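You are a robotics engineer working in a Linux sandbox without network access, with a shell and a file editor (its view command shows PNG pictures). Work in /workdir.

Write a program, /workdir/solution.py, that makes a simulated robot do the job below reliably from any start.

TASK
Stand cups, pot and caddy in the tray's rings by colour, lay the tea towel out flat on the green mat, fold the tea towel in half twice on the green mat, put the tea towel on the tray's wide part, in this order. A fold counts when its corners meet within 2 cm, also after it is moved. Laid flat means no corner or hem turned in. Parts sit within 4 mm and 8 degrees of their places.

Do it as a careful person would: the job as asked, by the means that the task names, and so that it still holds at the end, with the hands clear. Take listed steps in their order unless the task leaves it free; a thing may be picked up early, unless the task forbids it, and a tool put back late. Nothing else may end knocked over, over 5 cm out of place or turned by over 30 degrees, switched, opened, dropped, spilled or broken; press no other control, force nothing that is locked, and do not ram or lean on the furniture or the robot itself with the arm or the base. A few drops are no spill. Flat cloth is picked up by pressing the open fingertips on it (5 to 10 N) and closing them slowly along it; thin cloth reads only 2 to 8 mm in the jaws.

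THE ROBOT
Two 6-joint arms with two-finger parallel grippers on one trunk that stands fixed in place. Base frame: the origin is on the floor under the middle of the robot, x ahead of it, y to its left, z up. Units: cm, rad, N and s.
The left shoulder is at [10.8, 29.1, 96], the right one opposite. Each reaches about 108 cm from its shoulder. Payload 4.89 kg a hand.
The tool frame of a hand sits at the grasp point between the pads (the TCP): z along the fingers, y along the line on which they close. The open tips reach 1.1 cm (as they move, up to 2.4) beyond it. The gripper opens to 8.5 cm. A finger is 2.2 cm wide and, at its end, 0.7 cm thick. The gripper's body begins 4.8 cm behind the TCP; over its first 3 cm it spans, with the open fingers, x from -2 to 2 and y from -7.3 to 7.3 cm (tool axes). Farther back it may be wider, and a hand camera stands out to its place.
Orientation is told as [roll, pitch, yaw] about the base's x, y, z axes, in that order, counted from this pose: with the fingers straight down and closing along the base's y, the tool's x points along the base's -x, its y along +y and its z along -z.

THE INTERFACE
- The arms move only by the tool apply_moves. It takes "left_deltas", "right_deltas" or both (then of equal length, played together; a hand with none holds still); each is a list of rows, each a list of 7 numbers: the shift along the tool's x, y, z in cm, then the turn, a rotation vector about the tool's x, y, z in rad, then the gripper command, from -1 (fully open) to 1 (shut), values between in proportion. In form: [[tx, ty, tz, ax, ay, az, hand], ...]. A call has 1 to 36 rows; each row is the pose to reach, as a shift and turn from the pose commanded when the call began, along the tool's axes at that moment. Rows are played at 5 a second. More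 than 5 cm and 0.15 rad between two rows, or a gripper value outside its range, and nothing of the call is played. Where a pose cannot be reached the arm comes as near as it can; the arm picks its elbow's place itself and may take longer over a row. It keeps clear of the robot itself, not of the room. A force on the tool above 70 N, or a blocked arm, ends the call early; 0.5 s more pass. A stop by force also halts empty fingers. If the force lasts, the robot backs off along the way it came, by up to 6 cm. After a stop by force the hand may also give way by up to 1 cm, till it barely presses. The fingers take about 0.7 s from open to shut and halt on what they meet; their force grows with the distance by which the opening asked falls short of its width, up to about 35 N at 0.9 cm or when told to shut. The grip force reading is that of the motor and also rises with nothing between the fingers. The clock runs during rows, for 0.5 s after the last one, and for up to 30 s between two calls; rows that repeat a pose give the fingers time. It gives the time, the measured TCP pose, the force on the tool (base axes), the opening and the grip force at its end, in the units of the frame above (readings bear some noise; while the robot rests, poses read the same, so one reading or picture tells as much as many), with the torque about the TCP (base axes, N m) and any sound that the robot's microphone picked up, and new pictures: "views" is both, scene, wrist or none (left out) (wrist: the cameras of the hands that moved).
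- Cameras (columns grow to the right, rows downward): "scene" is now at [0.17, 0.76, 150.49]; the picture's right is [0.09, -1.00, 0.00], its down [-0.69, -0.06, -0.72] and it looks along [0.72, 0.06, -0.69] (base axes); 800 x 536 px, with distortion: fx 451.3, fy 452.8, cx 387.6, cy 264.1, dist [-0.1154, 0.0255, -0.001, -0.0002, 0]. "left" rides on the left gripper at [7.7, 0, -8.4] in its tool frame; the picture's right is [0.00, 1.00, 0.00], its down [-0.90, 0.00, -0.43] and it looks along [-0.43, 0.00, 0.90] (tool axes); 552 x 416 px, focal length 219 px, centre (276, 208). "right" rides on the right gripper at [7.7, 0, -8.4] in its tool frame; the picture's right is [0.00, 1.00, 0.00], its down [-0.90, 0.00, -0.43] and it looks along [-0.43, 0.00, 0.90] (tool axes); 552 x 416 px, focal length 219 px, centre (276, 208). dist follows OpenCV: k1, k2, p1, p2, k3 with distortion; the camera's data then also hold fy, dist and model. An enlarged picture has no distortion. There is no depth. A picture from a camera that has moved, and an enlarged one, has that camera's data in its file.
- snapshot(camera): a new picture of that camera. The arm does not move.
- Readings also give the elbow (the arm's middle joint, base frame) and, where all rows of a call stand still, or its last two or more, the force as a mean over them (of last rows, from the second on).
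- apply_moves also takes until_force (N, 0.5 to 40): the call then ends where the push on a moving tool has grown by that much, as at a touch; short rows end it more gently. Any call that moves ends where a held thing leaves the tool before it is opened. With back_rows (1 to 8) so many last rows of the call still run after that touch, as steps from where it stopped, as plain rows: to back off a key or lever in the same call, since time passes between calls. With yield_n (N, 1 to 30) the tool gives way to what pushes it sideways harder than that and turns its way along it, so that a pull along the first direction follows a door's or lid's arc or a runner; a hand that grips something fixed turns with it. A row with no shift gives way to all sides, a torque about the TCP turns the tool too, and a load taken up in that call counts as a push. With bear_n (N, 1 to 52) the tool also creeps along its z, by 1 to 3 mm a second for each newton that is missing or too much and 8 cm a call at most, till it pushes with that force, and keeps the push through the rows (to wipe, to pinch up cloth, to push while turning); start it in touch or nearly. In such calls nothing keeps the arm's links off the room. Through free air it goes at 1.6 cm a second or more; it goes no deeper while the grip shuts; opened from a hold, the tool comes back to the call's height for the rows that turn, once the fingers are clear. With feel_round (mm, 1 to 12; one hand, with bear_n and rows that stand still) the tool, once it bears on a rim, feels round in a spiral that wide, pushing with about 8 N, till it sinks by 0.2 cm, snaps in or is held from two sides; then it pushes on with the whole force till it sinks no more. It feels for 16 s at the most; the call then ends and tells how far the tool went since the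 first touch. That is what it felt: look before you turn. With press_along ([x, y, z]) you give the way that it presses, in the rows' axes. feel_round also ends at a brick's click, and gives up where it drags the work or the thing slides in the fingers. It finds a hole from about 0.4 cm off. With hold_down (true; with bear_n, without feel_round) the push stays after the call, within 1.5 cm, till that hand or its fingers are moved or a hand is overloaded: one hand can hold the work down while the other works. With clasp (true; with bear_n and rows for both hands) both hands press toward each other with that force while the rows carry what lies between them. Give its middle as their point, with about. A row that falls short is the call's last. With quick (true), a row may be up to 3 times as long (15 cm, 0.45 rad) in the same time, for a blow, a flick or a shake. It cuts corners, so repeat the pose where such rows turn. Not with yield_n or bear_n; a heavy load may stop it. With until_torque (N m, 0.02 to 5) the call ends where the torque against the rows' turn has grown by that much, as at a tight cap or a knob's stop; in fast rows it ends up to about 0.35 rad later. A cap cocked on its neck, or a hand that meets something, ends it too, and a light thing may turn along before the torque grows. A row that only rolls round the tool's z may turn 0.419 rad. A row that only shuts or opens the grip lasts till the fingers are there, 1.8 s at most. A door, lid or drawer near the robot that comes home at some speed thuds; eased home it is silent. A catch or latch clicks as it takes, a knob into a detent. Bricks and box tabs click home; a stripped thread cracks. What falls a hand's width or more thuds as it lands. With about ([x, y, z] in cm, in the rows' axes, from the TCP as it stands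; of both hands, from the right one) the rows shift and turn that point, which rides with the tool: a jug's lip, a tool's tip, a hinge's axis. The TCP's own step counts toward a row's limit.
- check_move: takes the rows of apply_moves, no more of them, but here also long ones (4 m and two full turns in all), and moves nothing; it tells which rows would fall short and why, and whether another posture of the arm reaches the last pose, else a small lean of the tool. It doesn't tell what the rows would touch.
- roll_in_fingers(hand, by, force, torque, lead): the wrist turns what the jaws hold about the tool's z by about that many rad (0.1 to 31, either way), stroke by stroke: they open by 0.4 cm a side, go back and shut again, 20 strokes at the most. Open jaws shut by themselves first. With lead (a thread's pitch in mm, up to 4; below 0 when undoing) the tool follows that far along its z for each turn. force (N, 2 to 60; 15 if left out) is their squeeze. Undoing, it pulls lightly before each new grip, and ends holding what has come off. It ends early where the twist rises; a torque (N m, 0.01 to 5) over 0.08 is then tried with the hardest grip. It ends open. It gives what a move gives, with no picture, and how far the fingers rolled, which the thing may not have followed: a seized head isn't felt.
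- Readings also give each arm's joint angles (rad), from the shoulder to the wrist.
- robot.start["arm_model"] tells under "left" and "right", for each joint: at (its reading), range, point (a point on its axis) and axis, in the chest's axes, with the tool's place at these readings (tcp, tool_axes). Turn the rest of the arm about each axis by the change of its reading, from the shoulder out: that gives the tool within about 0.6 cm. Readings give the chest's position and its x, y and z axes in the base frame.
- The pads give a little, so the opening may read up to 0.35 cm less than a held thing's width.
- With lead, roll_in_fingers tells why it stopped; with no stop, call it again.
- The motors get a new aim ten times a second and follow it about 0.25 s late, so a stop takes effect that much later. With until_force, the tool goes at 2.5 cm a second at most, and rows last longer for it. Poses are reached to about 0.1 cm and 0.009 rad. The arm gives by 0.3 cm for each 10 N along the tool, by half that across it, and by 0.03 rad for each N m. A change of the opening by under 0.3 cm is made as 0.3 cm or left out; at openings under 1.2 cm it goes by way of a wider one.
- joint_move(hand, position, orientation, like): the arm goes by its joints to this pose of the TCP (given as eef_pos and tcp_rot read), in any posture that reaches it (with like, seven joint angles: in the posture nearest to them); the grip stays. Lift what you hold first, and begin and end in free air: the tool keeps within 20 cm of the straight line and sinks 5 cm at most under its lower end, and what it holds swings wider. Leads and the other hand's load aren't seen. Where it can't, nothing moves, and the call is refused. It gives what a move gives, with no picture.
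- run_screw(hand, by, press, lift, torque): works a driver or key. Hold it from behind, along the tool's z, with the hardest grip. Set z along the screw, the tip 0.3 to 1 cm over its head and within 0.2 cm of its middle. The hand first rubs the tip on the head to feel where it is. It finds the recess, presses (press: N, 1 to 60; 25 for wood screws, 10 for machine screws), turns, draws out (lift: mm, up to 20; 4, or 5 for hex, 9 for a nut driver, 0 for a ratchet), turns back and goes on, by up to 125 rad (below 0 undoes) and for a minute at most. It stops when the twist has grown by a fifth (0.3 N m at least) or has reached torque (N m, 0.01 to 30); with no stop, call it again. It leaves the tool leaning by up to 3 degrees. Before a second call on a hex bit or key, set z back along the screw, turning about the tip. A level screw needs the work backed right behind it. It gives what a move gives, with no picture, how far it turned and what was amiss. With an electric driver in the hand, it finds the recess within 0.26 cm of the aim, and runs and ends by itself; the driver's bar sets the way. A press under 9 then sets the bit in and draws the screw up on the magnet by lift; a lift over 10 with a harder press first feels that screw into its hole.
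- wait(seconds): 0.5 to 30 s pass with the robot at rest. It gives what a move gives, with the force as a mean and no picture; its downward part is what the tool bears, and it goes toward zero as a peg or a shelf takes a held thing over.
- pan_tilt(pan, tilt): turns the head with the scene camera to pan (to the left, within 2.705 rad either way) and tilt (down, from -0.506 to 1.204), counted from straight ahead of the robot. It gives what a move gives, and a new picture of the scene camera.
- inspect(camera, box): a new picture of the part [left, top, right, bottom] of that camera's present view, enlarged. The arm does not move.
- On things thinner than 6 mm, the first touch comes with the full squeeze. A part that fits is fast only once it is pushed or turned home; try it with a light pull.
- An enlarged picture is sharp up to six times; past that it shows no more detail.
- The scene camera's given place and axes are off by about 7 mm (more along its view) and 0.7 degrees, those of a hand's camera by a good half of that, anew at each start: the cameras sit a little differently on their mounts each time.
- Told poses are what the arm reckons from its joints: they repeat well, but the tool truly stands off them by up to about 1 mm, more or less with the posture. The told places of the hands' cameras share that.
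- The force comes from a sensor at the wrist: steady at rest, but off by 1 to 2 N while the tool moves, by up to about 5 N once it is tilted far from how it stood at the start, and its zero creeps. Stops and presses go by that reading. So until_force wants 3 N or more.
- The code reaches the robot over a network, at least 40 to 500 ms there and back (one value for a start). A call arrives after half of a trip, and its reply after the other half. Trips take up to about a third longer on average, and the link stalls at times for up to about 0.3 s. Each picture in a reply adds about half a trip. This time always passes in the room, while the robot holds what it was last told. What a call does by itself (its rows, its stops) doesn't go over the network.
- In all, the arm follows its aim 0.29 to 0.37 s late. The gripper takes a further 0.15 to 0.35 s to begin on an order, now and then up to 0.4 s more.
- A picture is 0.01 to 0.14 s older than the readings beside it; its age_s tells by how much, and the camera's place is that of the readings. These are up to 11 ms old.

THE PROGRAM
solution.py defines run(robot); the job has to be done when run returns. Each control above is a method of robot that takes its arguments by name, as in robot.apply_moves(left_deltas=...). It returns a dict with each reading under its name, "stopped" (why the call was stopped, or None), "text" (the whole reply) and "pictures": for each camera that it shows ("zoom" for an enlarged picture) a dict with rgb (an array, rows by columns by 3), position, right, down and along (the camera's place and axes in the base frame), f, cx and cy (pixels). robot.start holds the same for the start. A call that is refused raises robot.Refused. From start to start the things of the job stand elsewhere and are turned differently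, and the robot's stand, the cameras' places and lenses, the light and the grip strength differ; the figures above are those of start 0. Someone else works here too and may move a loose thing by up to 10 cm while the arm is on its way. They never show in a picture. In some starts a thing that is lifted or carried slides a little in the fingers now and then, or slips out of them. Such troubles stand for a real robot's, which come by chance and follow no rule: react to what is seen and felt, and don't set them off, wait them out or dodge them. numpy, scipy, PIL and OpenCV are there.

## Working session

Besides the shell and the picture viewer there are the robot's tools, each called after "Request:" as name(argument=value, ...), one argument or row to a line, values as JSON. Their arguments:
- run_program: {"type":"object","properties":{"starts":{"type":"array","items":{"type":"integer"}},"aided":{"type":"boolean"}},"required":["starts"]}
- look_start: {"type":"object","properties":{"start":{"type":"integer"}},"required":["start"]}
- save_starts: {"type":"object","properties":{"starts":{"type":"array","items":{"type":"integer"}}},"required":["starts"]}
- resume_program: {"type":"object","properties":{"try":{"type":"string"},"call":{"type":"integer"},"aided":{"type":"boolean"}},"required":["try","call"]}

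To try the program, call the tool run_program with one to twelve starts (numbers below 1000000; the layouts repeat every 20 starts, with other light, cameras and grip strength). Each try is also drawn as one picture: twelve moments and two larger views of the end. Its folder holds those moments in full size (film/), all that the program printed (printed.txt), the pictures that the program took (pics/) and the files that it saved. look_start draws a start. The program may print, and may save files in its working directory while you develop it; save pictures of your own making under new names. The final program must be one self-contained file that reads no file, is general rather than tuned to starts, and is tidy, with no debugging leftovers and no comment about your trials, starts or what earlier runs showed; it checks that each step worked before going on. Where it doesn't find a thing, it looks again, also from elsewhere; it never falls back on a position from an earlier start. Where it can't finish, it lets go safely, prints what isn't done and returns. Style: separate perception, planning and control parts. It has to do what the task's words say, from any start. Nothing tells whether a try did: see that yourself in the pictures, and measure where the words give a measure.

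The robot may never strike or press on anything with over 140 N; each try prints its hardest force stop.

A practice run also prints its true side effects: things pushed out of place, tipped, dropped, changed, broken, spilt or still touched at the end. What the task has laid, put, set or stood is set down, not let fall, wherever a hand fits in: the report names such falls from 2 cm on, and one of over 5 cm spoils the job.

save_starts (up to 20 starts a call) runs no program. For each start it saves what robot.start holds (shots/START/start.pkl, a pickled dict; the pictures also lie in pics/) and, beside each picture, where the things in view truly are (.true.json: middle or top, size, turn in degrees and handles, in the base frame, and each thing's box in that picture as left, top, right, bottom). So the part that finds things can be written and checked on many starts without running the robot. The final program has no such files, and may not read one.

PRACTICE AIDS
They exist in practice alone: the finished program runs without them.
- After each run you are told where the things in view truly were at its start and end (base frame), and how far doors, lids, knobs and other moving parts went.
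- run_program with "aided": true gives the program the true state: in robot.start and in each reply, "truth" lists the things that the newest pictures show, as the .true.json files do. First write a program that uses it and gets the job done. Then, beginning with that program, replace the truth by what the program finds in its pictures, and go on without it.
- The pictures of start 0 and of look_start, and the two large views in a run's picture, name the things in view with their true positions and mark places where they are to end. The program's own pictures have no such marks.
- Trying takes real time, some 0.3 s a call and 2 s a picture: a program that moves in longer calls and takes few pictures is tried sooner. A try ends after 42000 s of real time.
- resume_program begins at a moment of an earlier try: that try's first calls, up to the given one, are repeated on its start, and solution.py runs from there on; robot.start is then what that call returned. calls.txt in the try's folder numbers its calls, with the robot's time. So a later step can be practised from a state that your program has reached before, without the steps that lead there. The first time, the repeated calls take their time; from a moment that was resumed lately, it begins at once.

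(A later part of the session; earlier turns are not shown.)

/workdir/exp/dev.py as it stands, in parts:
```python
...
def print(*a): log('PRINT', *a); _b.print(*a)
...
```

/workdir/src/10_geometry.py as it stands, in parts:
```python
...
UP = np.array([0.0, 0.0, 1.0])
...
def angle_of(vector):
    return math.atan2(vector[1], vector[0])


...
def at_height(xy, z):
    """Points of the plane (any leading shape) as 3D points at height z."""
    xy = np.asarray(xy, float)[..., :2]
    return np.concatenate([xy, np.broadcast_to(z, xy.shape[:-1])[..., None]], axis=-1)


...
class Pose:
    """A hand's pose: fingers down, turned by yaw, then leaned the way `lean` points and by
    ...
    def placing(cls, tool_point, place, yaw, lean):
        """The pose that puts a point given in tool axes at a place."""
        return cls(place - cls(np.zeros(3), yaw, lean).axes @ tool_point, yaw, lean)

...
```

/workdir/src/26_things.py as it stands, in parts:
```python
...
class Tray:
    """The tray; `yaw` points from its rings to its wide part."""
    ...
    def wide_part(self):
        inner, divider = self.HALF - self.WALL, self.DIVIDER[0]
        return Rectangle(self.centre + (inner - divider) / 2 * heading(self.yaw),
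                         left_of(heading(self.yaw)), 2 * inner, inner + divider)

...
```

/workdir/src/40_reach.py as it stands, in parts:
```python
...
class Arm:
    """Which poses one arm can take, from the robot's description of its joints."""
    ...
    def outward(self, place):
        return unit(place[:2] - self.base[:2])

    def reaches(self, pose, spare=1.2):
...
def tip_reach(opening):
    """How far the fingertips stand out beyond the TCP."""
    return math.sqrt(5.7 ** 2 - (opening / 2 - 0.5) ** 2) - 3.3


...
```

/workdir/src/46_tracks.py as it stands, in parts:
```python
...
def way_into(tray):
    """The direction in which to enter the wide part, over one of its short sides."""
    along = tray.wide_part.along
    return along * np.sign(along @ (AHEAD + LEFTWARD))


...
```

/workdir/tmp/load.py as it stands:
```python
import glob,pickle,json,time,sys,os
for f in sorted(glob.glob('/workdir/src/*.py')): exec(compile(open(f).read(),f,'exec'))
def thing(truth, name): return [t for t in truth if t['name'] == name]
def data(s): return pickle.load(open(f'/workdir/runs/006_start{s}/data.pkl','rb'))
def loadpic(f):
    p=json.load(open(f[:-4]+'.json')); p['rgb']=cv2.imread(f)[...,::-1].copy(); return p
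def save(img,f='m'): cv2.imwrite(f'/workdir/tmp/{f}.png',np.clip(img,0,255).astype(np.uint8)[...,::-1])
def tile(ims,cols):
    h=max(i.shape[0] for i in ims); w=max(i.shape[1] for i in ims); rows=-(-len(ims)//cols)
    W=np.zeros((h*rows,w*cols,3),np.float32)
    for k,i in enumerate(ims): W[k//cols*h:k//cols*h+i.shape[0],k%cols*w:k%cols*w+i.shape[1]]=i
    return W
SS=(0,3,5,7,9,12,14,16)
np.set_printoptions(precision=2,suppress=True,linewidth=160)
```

```bash
cd /workdir; cat tmp/st.sh tmp/lg.sh tmp/mont.py tmp/sub.py tmp/dry.py; ls tmp exp; ls runs/023_start22 runs/024* runs/025* | head -60; df -h /workdir | tail -1
```

```text
#!/bin/bash
# st.sh RUN: towel-stage summary
python3 - "$@" <<'P'
import sys,re
L=open(f'/workdir/runs/{sys.argv[1]}/log.txt').read().split('\n'); on=False; real=0; act=''
for l in L:
    m=re.match(r'\s*\d+ real +(\d+)',l)
    if m: real=int(m[1])
    if 'VARIANT' in l: print(l)
    if 'STAGE fold_onto_tray' in l: on=True
    if not on: continue
    m=re.match(r'STAGE (fetch|spread|slide|fold_f|fold_s|tow|free)',l)
    if m: act+=m[1]+' '
    if '> plan_lift' in l: act+='lift '
    if '> plan_squaring' in l: act+='square '
    m=re.search(r'> plan_spread .*array\(\[ ?(-?1)',l)
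    if m: act+='way'+m[1]+' '
    m=re.search(r'> pull_taut ([\d.]+)',l)
    if m: act+='span%.1f '%float(m[1])
    if l.startswith('PRINT'): act+='!'+l.split(': ',1)[-1][:38]+'! '
    m=re.search(r'> look_at_\w+ (top\d+) area (\d+) (.*)SPREAD(.*)',l)
    if m:
        a=int(m[2]); det=re.sub(r'(\.\d)\d',r'\1',m[3]) if a>1000 or 'fold' in act or 'tow' in act else ''
        print(real,act,m[1],a,re.sub(' +',' ',det+(m[4] if 'fold' in act or 'tow' in act or a>1240 else ''))); act=''
P
#!/bin/bash
# lg.sh RUN FROM TO [WIDTH]: compact log
sed -n "$2,$3p" /workdir/runs/$1/log.txt | sed -e 's/np.float64(\([^)]*\))/\1/g; s/array(\(\[[^]]*\]\))/\1/g; s/\([0-9]\.[0-9][0-9]\)[0-9]\+/\1/g; s/ real / /; s/, /,/g; s/  */ /g; s/stopped in row/STOP/; s/ g[0-9.-]*//g' | cut -c1-${4:-260}
import sys
from PIL import Image, ImageDraw
def mont(files, out, cols=3, w=None):
    ims=[Image.open(f).convert('RGB') for f in files]
    if w: ims=[im.resize((w,int(im.height*w/im.width)),Image.LANCZOS) for im in ims]
    cw=max(i.width for i in ims); ch=max(i.height for i in ims)
    rows=(len(ims)+cols-1)//cols
    W=Image.new('RGB',(cw*cols,ch*rows)); d=ImageDraw.Draw(W)
    for k,(im,f) in enumerate(zip(ims,files)):
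        W.paste(im,((k%cols)*cw,(k//cols)*ch)); d.text(((k%cols)*cw+3,(k//cols)*ch+2),f.replace('runs/','').replace('pics/','').replace('.png',''),fill=(255,255,0),stroke_width=1,stroke_fill=(0,0,0))
    W.save(out)
if __name__=='__main__':
    mont(sys.argv[3:],'/workdir/tmp/m.png',int(sys.argv[1]),int(sys.argv[2]) or None)
def sub(p, *pairs):
    s=open(p).read()
    for a,b in pairs:
        assert s.count(a)==1, (p,a,s.count(a))
        s=s.replace(a,b)
    open(p,'w').write(s)
def cut(p, first, nxt, new=''):
    s=open(p).read(); i=s.index(first); j=s.index(nxt,i) if nxt else len(s)
    open(p,'w').write(s[:i]+new+s[j:])
exec(open('/workdir/tmp/load.py').read())
class Ref(Exception): pass
class Fake:
    Refused=Ref
    def __init__(s,start):
        s.start=start; s.r=dict(start); s.t=0; s.n=0; s.arms={h:Arm(start,h) for h in HANDS}
        s.p={h:Pose.from_readings(start[h+'_eef_pos'],start[h+'_tcp_rot'],0) for h in HANDS}; s.maxlean=0; s.gap=99; s.unreach=0; s.low=99
    def apply_moves(s,**kw):
        s.n+=1; tr={}
        for h in HANDS:
            rows=kw.get(h+'_deltas')
            if rows is None: continue
            assert 1<=len(rows)<=36, len(rows)
            b=s.p[h]; last=b; tr[h]=[]
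            if kw.get('until_force')==3.0: rows=rows[:max(1,len(rows)//3)]
            for r in rows:
                pos=b.position+b.axes@r[:3]; ax=b.axes@turn(r[3:6]); assert -1<=r[6]<=1
                assert distance(pos,last.position)<5.0, ('step',distance(pos,last.position))
                assert Rotation.from_matrix(last.axes.T@ax).magnitude()<0.15, 'turn'
                last=Pose.from_readings(pos,Rotation.from_matrix(ax@TOOL_DOWN).as_euler('xyz'),last.yaw); tr[h].append(last)
                s.maxlean=max(s.maxlean,np.linalg.norm(last.lean)); s.unreach+=not s.arms[h].reaches(last,0.5)
                if not s.arms[h].reaches(last,0.5) and len(sys.argv)>1: print('unreach',h,last.position,last.yaw,last.lean,[f.name for f in traceback.extract_stack()[1:-3]])
                c,rad=hand_shape((1-r[6])/2*8.5); s.low=min(s.low,(last.place_of(c)[:,2]-rad).min()-72)
            s.p[h]=last; n=len(rows)
            s.r[h+'_eef_pos']=list(last.position); s.r[h+'_tcp_rot']=list(Rotation.from_matrix(last.axes@TOOL_DOWN).as_euler('xyz'))
            s.r[h+'_width']=max(0.45,(1-rows[-1][6])/2*8.5); s.r[h+'_joint angles']=[0]*6+[last.yaw/s.arms[h].turns_yaw[6]]
        c,rad=hand_shape(3.0)
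        for i in range(n):
            a,b=[(tr[h][i] if h in tr else s.p[h]).place_of(c) for h in HANDS]
            s.gap=min(s.gap,(np.linalg.norm(a[:,None]-b,axis=2)-rad[:,None]-rad).min())
        s.t+=n*0.2+0.8; s.r['stopped']='force' if kw.get('until_force')==3.0 else None; return dict(s.r)
    def report(s,tag):
        o=f"{tag}: t{s.t:.0f} lean{s.maxlean:.2f} gap{s.gap:.0f} low{s.low:.1f}"+(f" UNREACH{s.unreach}" if s.unreach else ''); s.t=0;s.maxlean=0;s.gap=99;s.unreach=0;s.low=99; return o
class FV:
    rgb=None; flip=False
    def __init__(s,rect,ground=(60,130,70)): s.rect=rect; s.g=np.float32(ground)
    def sample(s,im,pts):
        m=s.rect.margin(pts); v=((pts[...,:2]-s.rect.centre)@(s.rect.along if s.flip else left_of(s.rect.along))+14.7)%STRIPE_PITCH<STRIPE_WIDTH
        c=np.where(v[...,None],np.float32([50,80,170]),np.float32([220,220,220])); a=np.clip(m/0.2+.5,0,1)[...,None]
        return np.float32(a*c+(1-a)*s.g), np.ones(m.shape,bool)
NOW=[None]
_lam=look_at_mat
Rig.look=lambda self,cam,fr=None: FV(NOW[0])
sight_tray=lambda *a: None
import traceback
for L in (map(int,sys.argv[1:]) if len(sys.argv)>1 else range(20)):
    st=pickle.load(open(f'/workdir/shots/{L}/start.pkl','rb')); T={t['name']:t for f in glob.glob(f'/workdir/shots/{L}/pics/*scene*.true.json') for t in json.load(open(f))['things']}
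    mat=[t for n,t in T.items() if 'mat' in n][0]; tr=T['tea tray']
    table=Table(72.0,Rectangle(np.array(mat['top'][:2]),LEFTWARD,54,52)); tray=Tray(np.array(tr['centre'][:2]),math.radians(tr['yaw']),72.0)
    ts=TeaSet(tray,[CUP,CUP,POT,CADDY],[],np.zeros((0,2))); ts.things=[Thing(k,tray.seat(i)) for i,k in enumerate(ts.kinds)]
    f=Fake(st); rig=Rig(f); out=[]
    try:
        rig.park(HANDS); f.report('')
        tw=T['tea towel']; spot=np.array(tw['own_corners'])[:,:2]; spot=spot[np.argmax(spot[:,1])]
        p,_=plan_pinch(rig.arms['left'],spot,-LEFTWARD,72,3.5,TRAIL['left']); take_cloth(rig,{'left':p},table.clear_z); draw_out(rig,table,'left',p); out.append(f.report('fetch'))
        NOW[0]=Rectangle(np.array([table.near_x+15,table.mat.centre[1]]),unit([.35,1]),48,12)
        w=open_further(rig,table,look_at_mat(rig,table),Misses(),[]); out.append(f.report(f'spread{w}'))
        NOW[0]=Rectangle(flat_middle(table),LEFTWARD,43.5,29); tv=look_at_mat(rig,table); ts_=[t for t in tv.tips() if t.place[0]>flat_middle(table)[0]]; tv.tips=lambda: ts_
        w=open_further(rig,table,tv,Misses(),[]); out.append(f.report(f'spread{w}'))
        NOW[0]=Rectangle(np.array([table.near_x+14.5,table.mat.centre[1]]),LEFTWARD,43.5,25)
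        slide_into_place(rig,table,look_at_mat(rig,table),AHEAD,6.5); out.append(f.report('slide'))
        NOW[0]=Rectangle(np.array([table.near_x+23.5,table.mat.centre[1]]),LEFTWARD,43.3,29.4)
        flat=flat_outline(look_at_mat(rig,table),table,.9); f.report('')
        for sg in (1,-1): slide_cloth(rig,plan_squaring(rig.arms,Quadrangle(flat.corners+sg*np.array([[0,0],[0,1],[0,1],[0,0]])),72),table.clear_z,.25)
        out.append(f.report('sq'))
        yy=min(FOLD_Y,table.left_y-6)-10; NOW[0]=Rectangle(np.array([table.near_x+17,yy]),AHEAD,29.4,21.75); FV.flip=True
        half=fold_first(rig,table,flat); out.append(f.report('f1'))
        FV.flip=False; NOW[0]=Rectangle(np.array([table.near_x+10,yy]),LEFTWARD,21.75,14.5)
        pk=fold_second(rig,table,half); out.append(f.report('f2'))
        tow_onto_tray(rig,table,ts,pk.quadrangle); out.append(f.report('tow'))
        look_at_wide_part(rig,tray); free_hands(rig,table); withdraw(rig); out.append(f.report('end'))
    except Exception as e:
        out.append(repr(e)+' '+' '.join(f.name for f in traceback.extract_tb(e.__traceback__)))
    print(L,table.mat.centre,*out,sep=' | ')
exp:
base.py
cl.py
dev.py
e1.py
e2.py
e3.py
e4.py
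e5.py
kin.py
x1.py
x2.py
x3.py
x4.py
x5.py
x6.py
x7.py
x8.py
x9.py
xl.py
y1.py
y2.py
y3.py
y4.py
z0.py

tmp:
dry.py
e1.py
e2.py
ears.py
ears2.py
k.py
lay.py
lg.sh
load.py
m.png
m0.png
m1.png
m2.png
m3.png
m7.pkl
mont.py
mounts.pkl
pl.sh
st.sh
sub.py
t1.py
t10.py
t11.py
t12.py
t13.py
t14.py
t2.py
t3.py
t4.py
t5.py
t6.py
t7.py
t8.py
t9.py
t_c35.py
t_edge.py
t_q.py
t_q2.py
t_sp.py
t_towel.py
v.sh
views.py
runs/023_start22:
calls.txt
film.png
log.txt
printed.txt
solution.py
state.pkl
top01.png
top02.png
top03.png
top04.png
top05.png
top06.png
top07.png
top08.png
top09.png
top10.png
top11.png
top12.png
top13.png
top14.png
top15.png
top16.png
top17.png
top18.png
top19.png
top20.png
top21.png
top22.png
top23.png
top24.png
top25.png
top26.png
top27.png
top28.png
top29.png
top30.png
top31.png
top32.png
top33.png
top34.png
top35.png
top36.png
top37.png
top38.png
top39.png
top40.png
top41.png
top42.png
top43.png

runs/024_start22:
calls.txt
film
film.png
log.txt
pics
printed.txt
solution.py

/dev/vda        252G  1.9G   80G   3% /
```

```bash
cd /workdir; cat tmp/ears.py | head -40; cat tmp/ears2.py | head -50; for s in 22 24 29 47; do echo == $s; tmp/st.sh 023_start$s | cut -c1-150 | head -14; done
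```

```text
import re, sys, numpy as np, cv2, ast
from PIL import Image, ImageDraw
def looks(run):
    L=open(f'/workdir/runs/{run}/log.txt').read().split('\n'); last=None; out={}
    for l in L:
        m=re.search(r'pic \w+ towel (\[\[.*\]\]) ([\d.]+) ([\d.]+)',l)
        if m: last=(np.array(ast.literal_eval(m[1])),float(m[2]),float(m[3]))
        m=re.search(r'> look_at_\w+ top(\d+)',l)
        if m: out[int(m[1])]=last
    return out
if __name__=='__main__':
    for run,ks in (('023_start22',range(2,13)),('023_start24',list(range(2,18))+[30,31,32]),('023_start29',range(3,9)),('023_start35',range(9,24)),('023_start47',range(1,40)),('023_start53',range(1,12)),('023_start56',range(1,12)),('023_start59',range(1,14))):
        lk=looks(run); print(run)
        for k in ks:
            if k in lk and lk[k] is not None and lk[k][1]>0.85: print('  ',k,lk[k][0].tolist(),lk[k][1:])
import sys; sys.path.insert(0,'tmp')
from ears import *
from scipy import ndimage
def crop(run,k,ci):
    im=np.array(Image.open(f'runs/{run}/top{k:02d}.png').convert('RGB')).astype(int)
    mag=(im[...,0]>240)&(im[...,1]<30)&(im[...,2]>240)
    lab,n=ndimage.label(ndimage.binary_dilation(mag,iterations=1)); cs=np.array(ndimage.center_of_mass(mag,lab,range(1,n+1)))
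    c=looks(run)[k][0]; rel=-(c[:,:2]-c[:,:2].mean(0))/0.15
    p=cs[np.argmin(np.linalg.norm((cs-cs.mean(0))-rel[ci],axis=1))]
    im=np.pad(im,((50,50),(50,50),(0,0))); r,q=int(p[0])+50,int(p[1])+50
    t=Image.fromarray(im[r-40:r+40,q-40:q+40].astype(np.uint8)).resize((320,320),Image.BICUBIC)
    ImageDraw.Draw(t).text((3,3),f'{run[9:]}/{k} z{c[ci][2]}',fill=(255,255,0),stroke_width=1,stroke_fill=(0,0,0)); return t
items=[('023_start22',7,3),('023_start22',11,3),('023_start24',7,1),('023_start24',30,1),('023_start24',31,1),('023_start35',13,1),('023_start35',15,1),('023_start29',8,3),('023_start29',24,3),('023_start47',14,1),('023_start47',26,1),('023_start47',27,1)]
W=Image.new('RGB',(320*4,320*3))
for i,it in enumerate(items): W.paste(crop(*it),(i%4*320,i//4*320))
W.save('tmp/m.png')
== 22
VARIANT 1 f1 6.0 f2 6.0 lean2 0.6
566  top1 0 
945 fetch  top2 478 
1369 way-1 spread span47.5  top3 534 
1652 way1 spread span40.2  top4 1146 [ 81.6 -16.4] d[27.1 26.2] b[42.5 42.9] skew 1.7 dir 88 mf 2.5 
1715 slide  top5 1266 [ 76.4 -15.8] d[28.8 29.3] b[43.4 43.0] skew 1.9 dir 91 mf 2.0 [29.2 26.1 40. 42.7 52.2 47. ]
1777 slide  top6 1282 [ 81.2 -16.3] d[29.3 29.5] b[42.9 43.5] skew 1.5 dir 94 mf 2.2 [29.3 26.7 40.5 42.4 52.4 47.5]
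1839 slide  top7 1274 [ 74.9 -17.0] d[29.2 29.3] b[43.2 43.3] skew 1.7 dir 91 mf 2.1 [29.2 26.7 40.3 42.6 52.5 47.3]
2069 way1 spread span40.1  top8 1271 [ 82.0 -15.5] d[28.6 29.5] b[43.1 43.7] skew 1.5 dir 89 mf 2.3 [27.9 26.3 40.6 42.3 52.1 46.8]
2129 slide  top9 1279 [ 75.9 -15.3] d[29.1 29.3] b[43.4 43.5] skew 1.3 dir 91 mf 2.1 [28.8 26.3 40.5 42.9 52.3 47.5]
2187 slide  top10 1286 [ 81.2 -15.9] d[29.4 29.4] b[42.9 43.7] skew 1.1 dir 94 mf 2.2 [29.1 26.8 40.6 42.5 52.3 47.7]
2252 slide  top11 1281 [ 75.0 -16.4 ] d[29.3 29.3] b[43.4 43.4] skew 1.5 dir 91 mf 2.0 [29.1 26.8 40.3 43. 52.5 47.7]
2482 way1 spread span40.2  top12 1190 [ 81.2 -15.4] d[25.7 28.7] b[43.5 43.4] skew 2.6 dir 88 mf 2.2 
2544 slide  top13 1281 [ 76.1 -15.1] d[29.2 29.3] b[43.5 43.4] skew 1.2 dir 91 mf 2.1 [29.3 26.4 40.4 42.9 52.4 47.7]
== 24
VARIANT 2 f1 4.3 f2 8.4 lean2 0.6
617  top1 0 
1020 fetch  top2 457 
1346 way-1 spread span41.3  top3 1028 [ 76.5 -13.8] d[24.3 27.4] b[37.8 42.3] skew 2.6 dir 87 mf 3.9 
1409 slide  top4 1219 [ 80.0 -14.6] d[26.3 30.4] b[41.4 43.7] skew 2.3 dir 92 mf 1.1 
1472 slide  top5 1069 [ 75.7 -15.3] d[22.8 26.2] b[43.1 43.1] skew 0.9 dir 88 mf 1.0 
1715 way1 spread span40.0  top6 1261 [ 86.7 -15.5] d[29.5 27.7] b[43.5 43.7] skew 0.4 dir 91 mf 1.5 [27. 25.6 43.5 41.9 50.4 49.9]
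1765 slide  top7 1295 [ 80.7 -15.6] d[29.3 29.4] b[43.6 43.7] skew 0.7 dir 90 mf 0.9 [27.5 29.5 43.4 42. 52.5 50.1]
1821 slide  top8 1297 [ 83.9 -17.3] d[29.3 29.3] b[43.6 43.8] skew 0.5 dir 99 mf 1.0 [27.8 29.7 43.5 41.9 52.5 50.4]
1884 slide  top9 1263 [ 77.9 -18.4] d[29.6 27.8] b[43.4 43.7] skew 1.7 dir 92 mf 1.1 [27.6 29.6 43.4 41.9 52.6 50.1]
2126 way1 spread span40.7  top10 1184 [ 86.2 -15.7] d[26.9 26.9] b[43.5 43.6] skew 0.7 dir 90 mf 1.1 
2177 slide  top11 1294 [ 81.2 -15.7] d[29.2 29.6] b[43.3 43.8] skew 1.0 dir 90 mf 1.2 [27.5 29.6 43.5 41.4 52.6 49.6]
2233 slide  top12 1295 [ 84.1 -17.1] d[29.3 29.3] b[43.5 43.9] skew 0.5 dir 99 mf 1.0 [27.7 29.6 43.6 41.7 52.6 50.1]
2285 slide  top13 1279 [ 78.1 -18.1] d[29.9 28.3] b[43.5 43.4] skew 1.7 dir 92 mf 1.2 [27.7 29.6 43.2 41.8 52.6 49.8]
== 29
VARIANT 4 f1 4.3 f2 6.0 lean2 0.6
568  top1 0 
888 fetch  top2 492 
1230 way-1 spread span40.2  top3 638 
1542 way-1 spread span37.4  top4 619 
1849 way1 spread span37.2  top5 1107 [ 82.0 -12.0] d[30.4 25.1] b[40.0 40.2] skew 3.5 dir 90 mf 2.9 
1913 slide  top6 1249 [ 76.6 -11.3] d[29.5 29.5] b[42.6 42.2] skew 2.1 dir 90 mf 4.1 [28.9 24.4 39.4 42.2 52.1 44.9]
1969 slide  top7 1259 [ 82.4 -11.5] d[29.2 29.4] b[42.6 43.3] skew 1.7 dir 91 mf 3.9 [29.3 25. 40.1 42. 52.4 45.6]
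2022 slide  top8 1273 [ 75.2 -11.1] d[29.3 29.3] b[43.5 43.0] skew 1.5 dir 94 mf 3.2 [29.1 25.2 39.9 43. 52.6 46.2]
2156 way1 spread !the fingers did not catch the towel.! free  top9 1249 [ 76.3 -10.7] d[28.7 28.8] b[43.3 43.3] skew 2.2 dir 95 mf 3.2 [28.3 24.4 40.3
2449 way1 spread !stopped in row 6 (right hand): the hel! free  top10 515 
2825 way-1 spread span35.6  top11 572 
3117 way1 spread span40.4  top12 775 
3324 way1 lift  top13 467 
== 47
VARIANT 7 f1 6.0 f2 6.0 lean2 0.95
736  top1 0 
1161 fetch  top2 717 
1533 way-1 spread span45.3  top3 685 
1876 way1 spread span39.7  top4 548 
2178 way1 spread span39.0  top5 529 
2497 way-1 spread span40.0  top6 479 
2808 way-1 spread span43.5  top7 510 
3074 way1 lift  top8 409 
3442 way-1 spread span47.0  top9 613 
3813 way1 spread span37.1  top10 1045 [ 82.9 -20.1] d[28.3 21.9] b[41.3 42.4] skew 0.8 dir 87 mf 3.0 
3883 slide  top11 1228 [ 75.7 -20.1] d[26.5 30.3] b[43.3 42.3] skew 0.4 dir 87 mf 1.9 
3951 slide  top12 1273 [ 81.5 -20.9] d[29.3 29.1] b[42.8 43.5] skew 1.7 dir 91 mf 1.5 [27.4 28.9 42.1 41.7 52.2 48.7]
4024 slide  top13 1278 [ 75.4 -21.3] d[29.3 29.2] b[43.2 43.2] skew 1.8 dir 89 mf 1.3 [27.7 28.9 42.5 41.5 52.5 48.8]
```

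```bash
cd /workdir; python3 tmp/ears2.py
```

```text
(no output)
```

View /workdir/tmp/m.png

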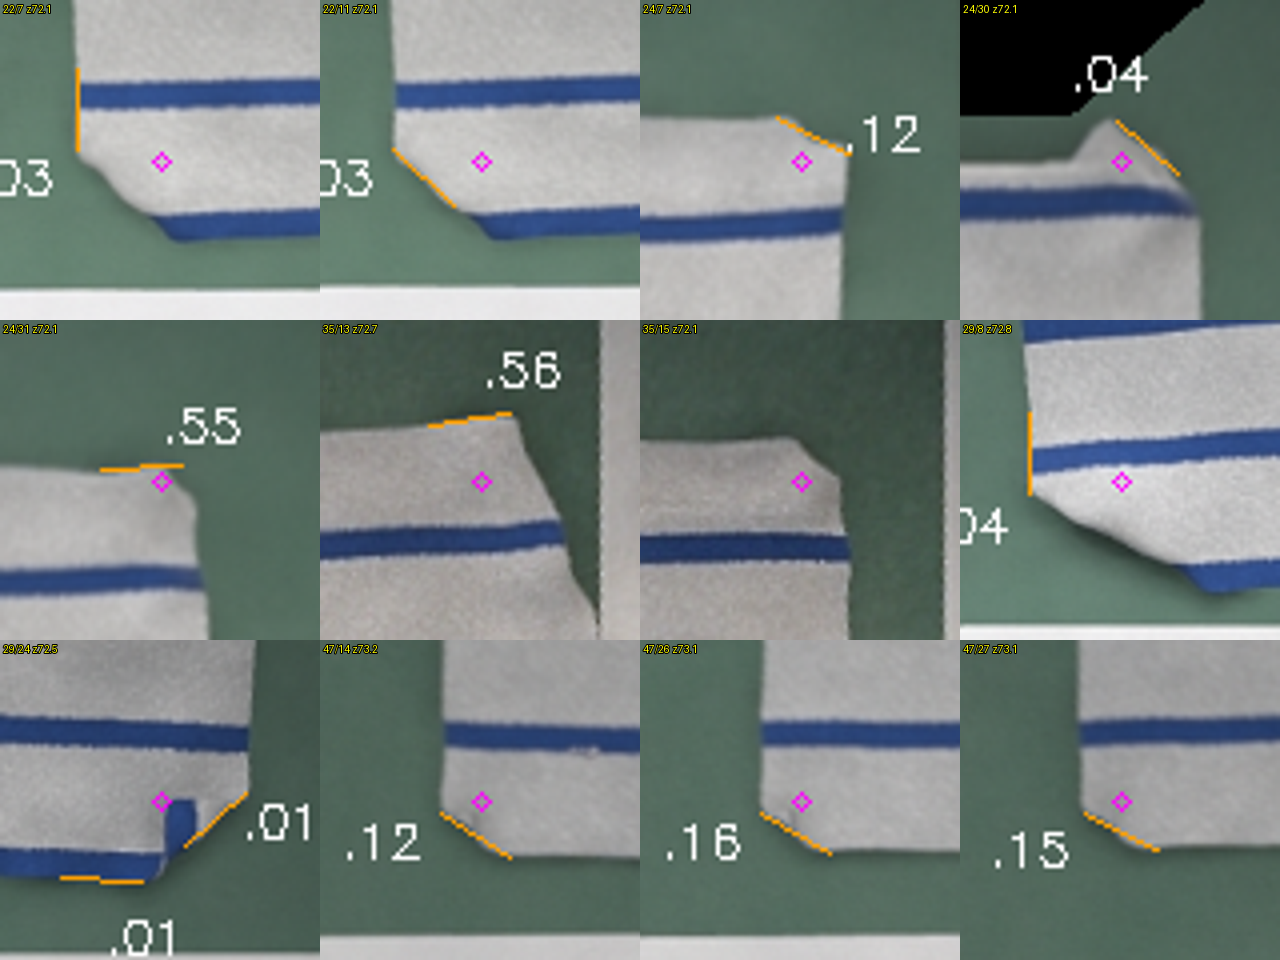

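```bash
cd /workdir; cat > tmp/t_reach.py <<'E'
exec(open('/workdir/tmp/load.py').read())
for L in range(20):
    st=pickle.load(open(f'/workdir/shots/{L}/start.pkl','rb')); T={t['name']:t for f in glob.glob(f'/workdir/shots/{L}/pics/*scene*.true.json') for t in json.load(open(f))['things']}
    if L==0: print({n:{k:v for k,v in t.items() if k not in('box','name')} for n,t in T.items() if 'mat' in n or 'table' in n or 'top' in n}); print(list(T))
    mat=[t for n,t in T.items() if 'mat' in n][0]; tr=T['tea tray']; tb=[t for n,t in T.items() if 'table' in n]
    tray=Tray(np.array(tr['centre'][:2]),math.radians(tr['yaw']),72.0); arm=Arm(st,'left'); way=way_into(tray); c=tray.wide_part.centre
    def need(p,op):
        for e in np.arange(0,1,.02):
            if arm.reaches(Pose.placing(tip_reach(op)*UP,at_height(p,73.2),angle_of(way),e*arm.outward(p)),0.7): return round(e,2)
    print(L,'mat',mat['top'][:2],'wide',c.round(1),'way',way.round(2),'yaw',tr['yaw'],'lean front',need(c+8.6*way,6.75),'mid',need(c,6.75),[ (t.get('top'),t.get('size')) for t in tb])
E
python3 tmp/t_reach.py
```

```text
{'green mat': {'top': [89.0, -15.2, 72.0], 'size': [54.0, 52.0], 'yaw': -90.0}}
['tea tray', 'small tea cup', 'sugar pot', 'tea caddy', 'tea towel', 'green mat', "tray's wide part"]
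0 mat [89.0, -15.2] wide [95.  33.9] way [1. 0.] yaw -90.0 lean front 0.26 mid 0.0 []
1 mat [79.0, -15.2] wide [92.8 35.3] way [0.02 1.  ] yaw -1.0 lean front 0.0 mid 0.0 []
2 mat [84.0, -15.2] wide [98.3 36.6] way [0.02 1.  ] yaw -1.0 lean front 0.04 mid 0.04 []
3 mat [79.0, -15.2] wide [90.4 40.8] way [1.   0.03] yaw 92.0 lean front 0.06 mid 0.0 []
4 mat [89.0, -15.2] wide [96.8 39.6] way [0.99 0.16] yaw 99.0 lean front 0.32 mid 0.0 []
5 mat [84.0, -20.2] wide [96.8 31.9] way [-0.12  0.99] yaw 7.0 lean front 0.0 mid 0.0 []
6 mat [84.0, -20.2] wide [96.1 31.2] way [-0.02  1.  ] yaw 1.0 lean front 0.0 mid 0.0 []
7 mat [84.0, -20.2] wide [98.8 31.1] way [-0.05  1.  ] yaw 3.0 lean front 0.02 mid 0.06 []
8 mat [84.0, -15.2] wide [98.7 36.4] way [0.03 1.  ] yaw -2.0 lean front 0.06 mid 0.04 []
9 mat [84.0, -10.2] wide [97.7 41.3] way [-0.05  1.  ] yaw 3.0 lean front 0.0 mid 0.0 []
10 mat [84.0, -10.2] wide [94.6 41. ] way [0.02 1.  ] yaw -1.0 lean front 0.0 mid 0.0 []
11 mat [79.0, -15.2] wide [95.7 37.6] way [-0.07  1.  ] yaw 4.0 lean front 0.0 mid 0.0 []
12 mat [84.0, -15.2] wide [88.4 34.7] way [-0.1   0.99] yaw -174.0 lean front 0.0 mid 0.0 []
13 mat [84.0, -15.2] wide [95.9 35.1] way [0.05 1.  ] yaw -3.0 lean front 0.0 mid 0.0 []
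14 mat [84.0, -20.2] wide [93.7 33.4] way [-0.14  0.99] yaw -172.0 lean front 0.0 mid 0.0 []
15 mat [84.0, -25.2] wide [95.3 26.6] way [-0.05  1.  ] yaw 3.0 lean front 0.0 mid 0.0 []
16 mat [79.0, -15.2] wide [92.8 39.8] way [ 0.98 -0.17] yaw 80.0 lean front 0.14 mid 0.0 []
17 mat [84.0, -25.2] wide [95.7 20.7] way [ 1.   -0.03] yaw -92.0 lean front 0.38 mid 0.02 []
18 mat [84.0, -20.2] wide [99.1 30.7] way [-0.02  1.  ] yaw 1.0 lean front 0.06 mid 0.08 []
19 mat [79.0, -15.2] wide [91.6 36.6] way [-0.07  1.  ] yaw 4.0 lean front 0.0 mid 0.0 []
```

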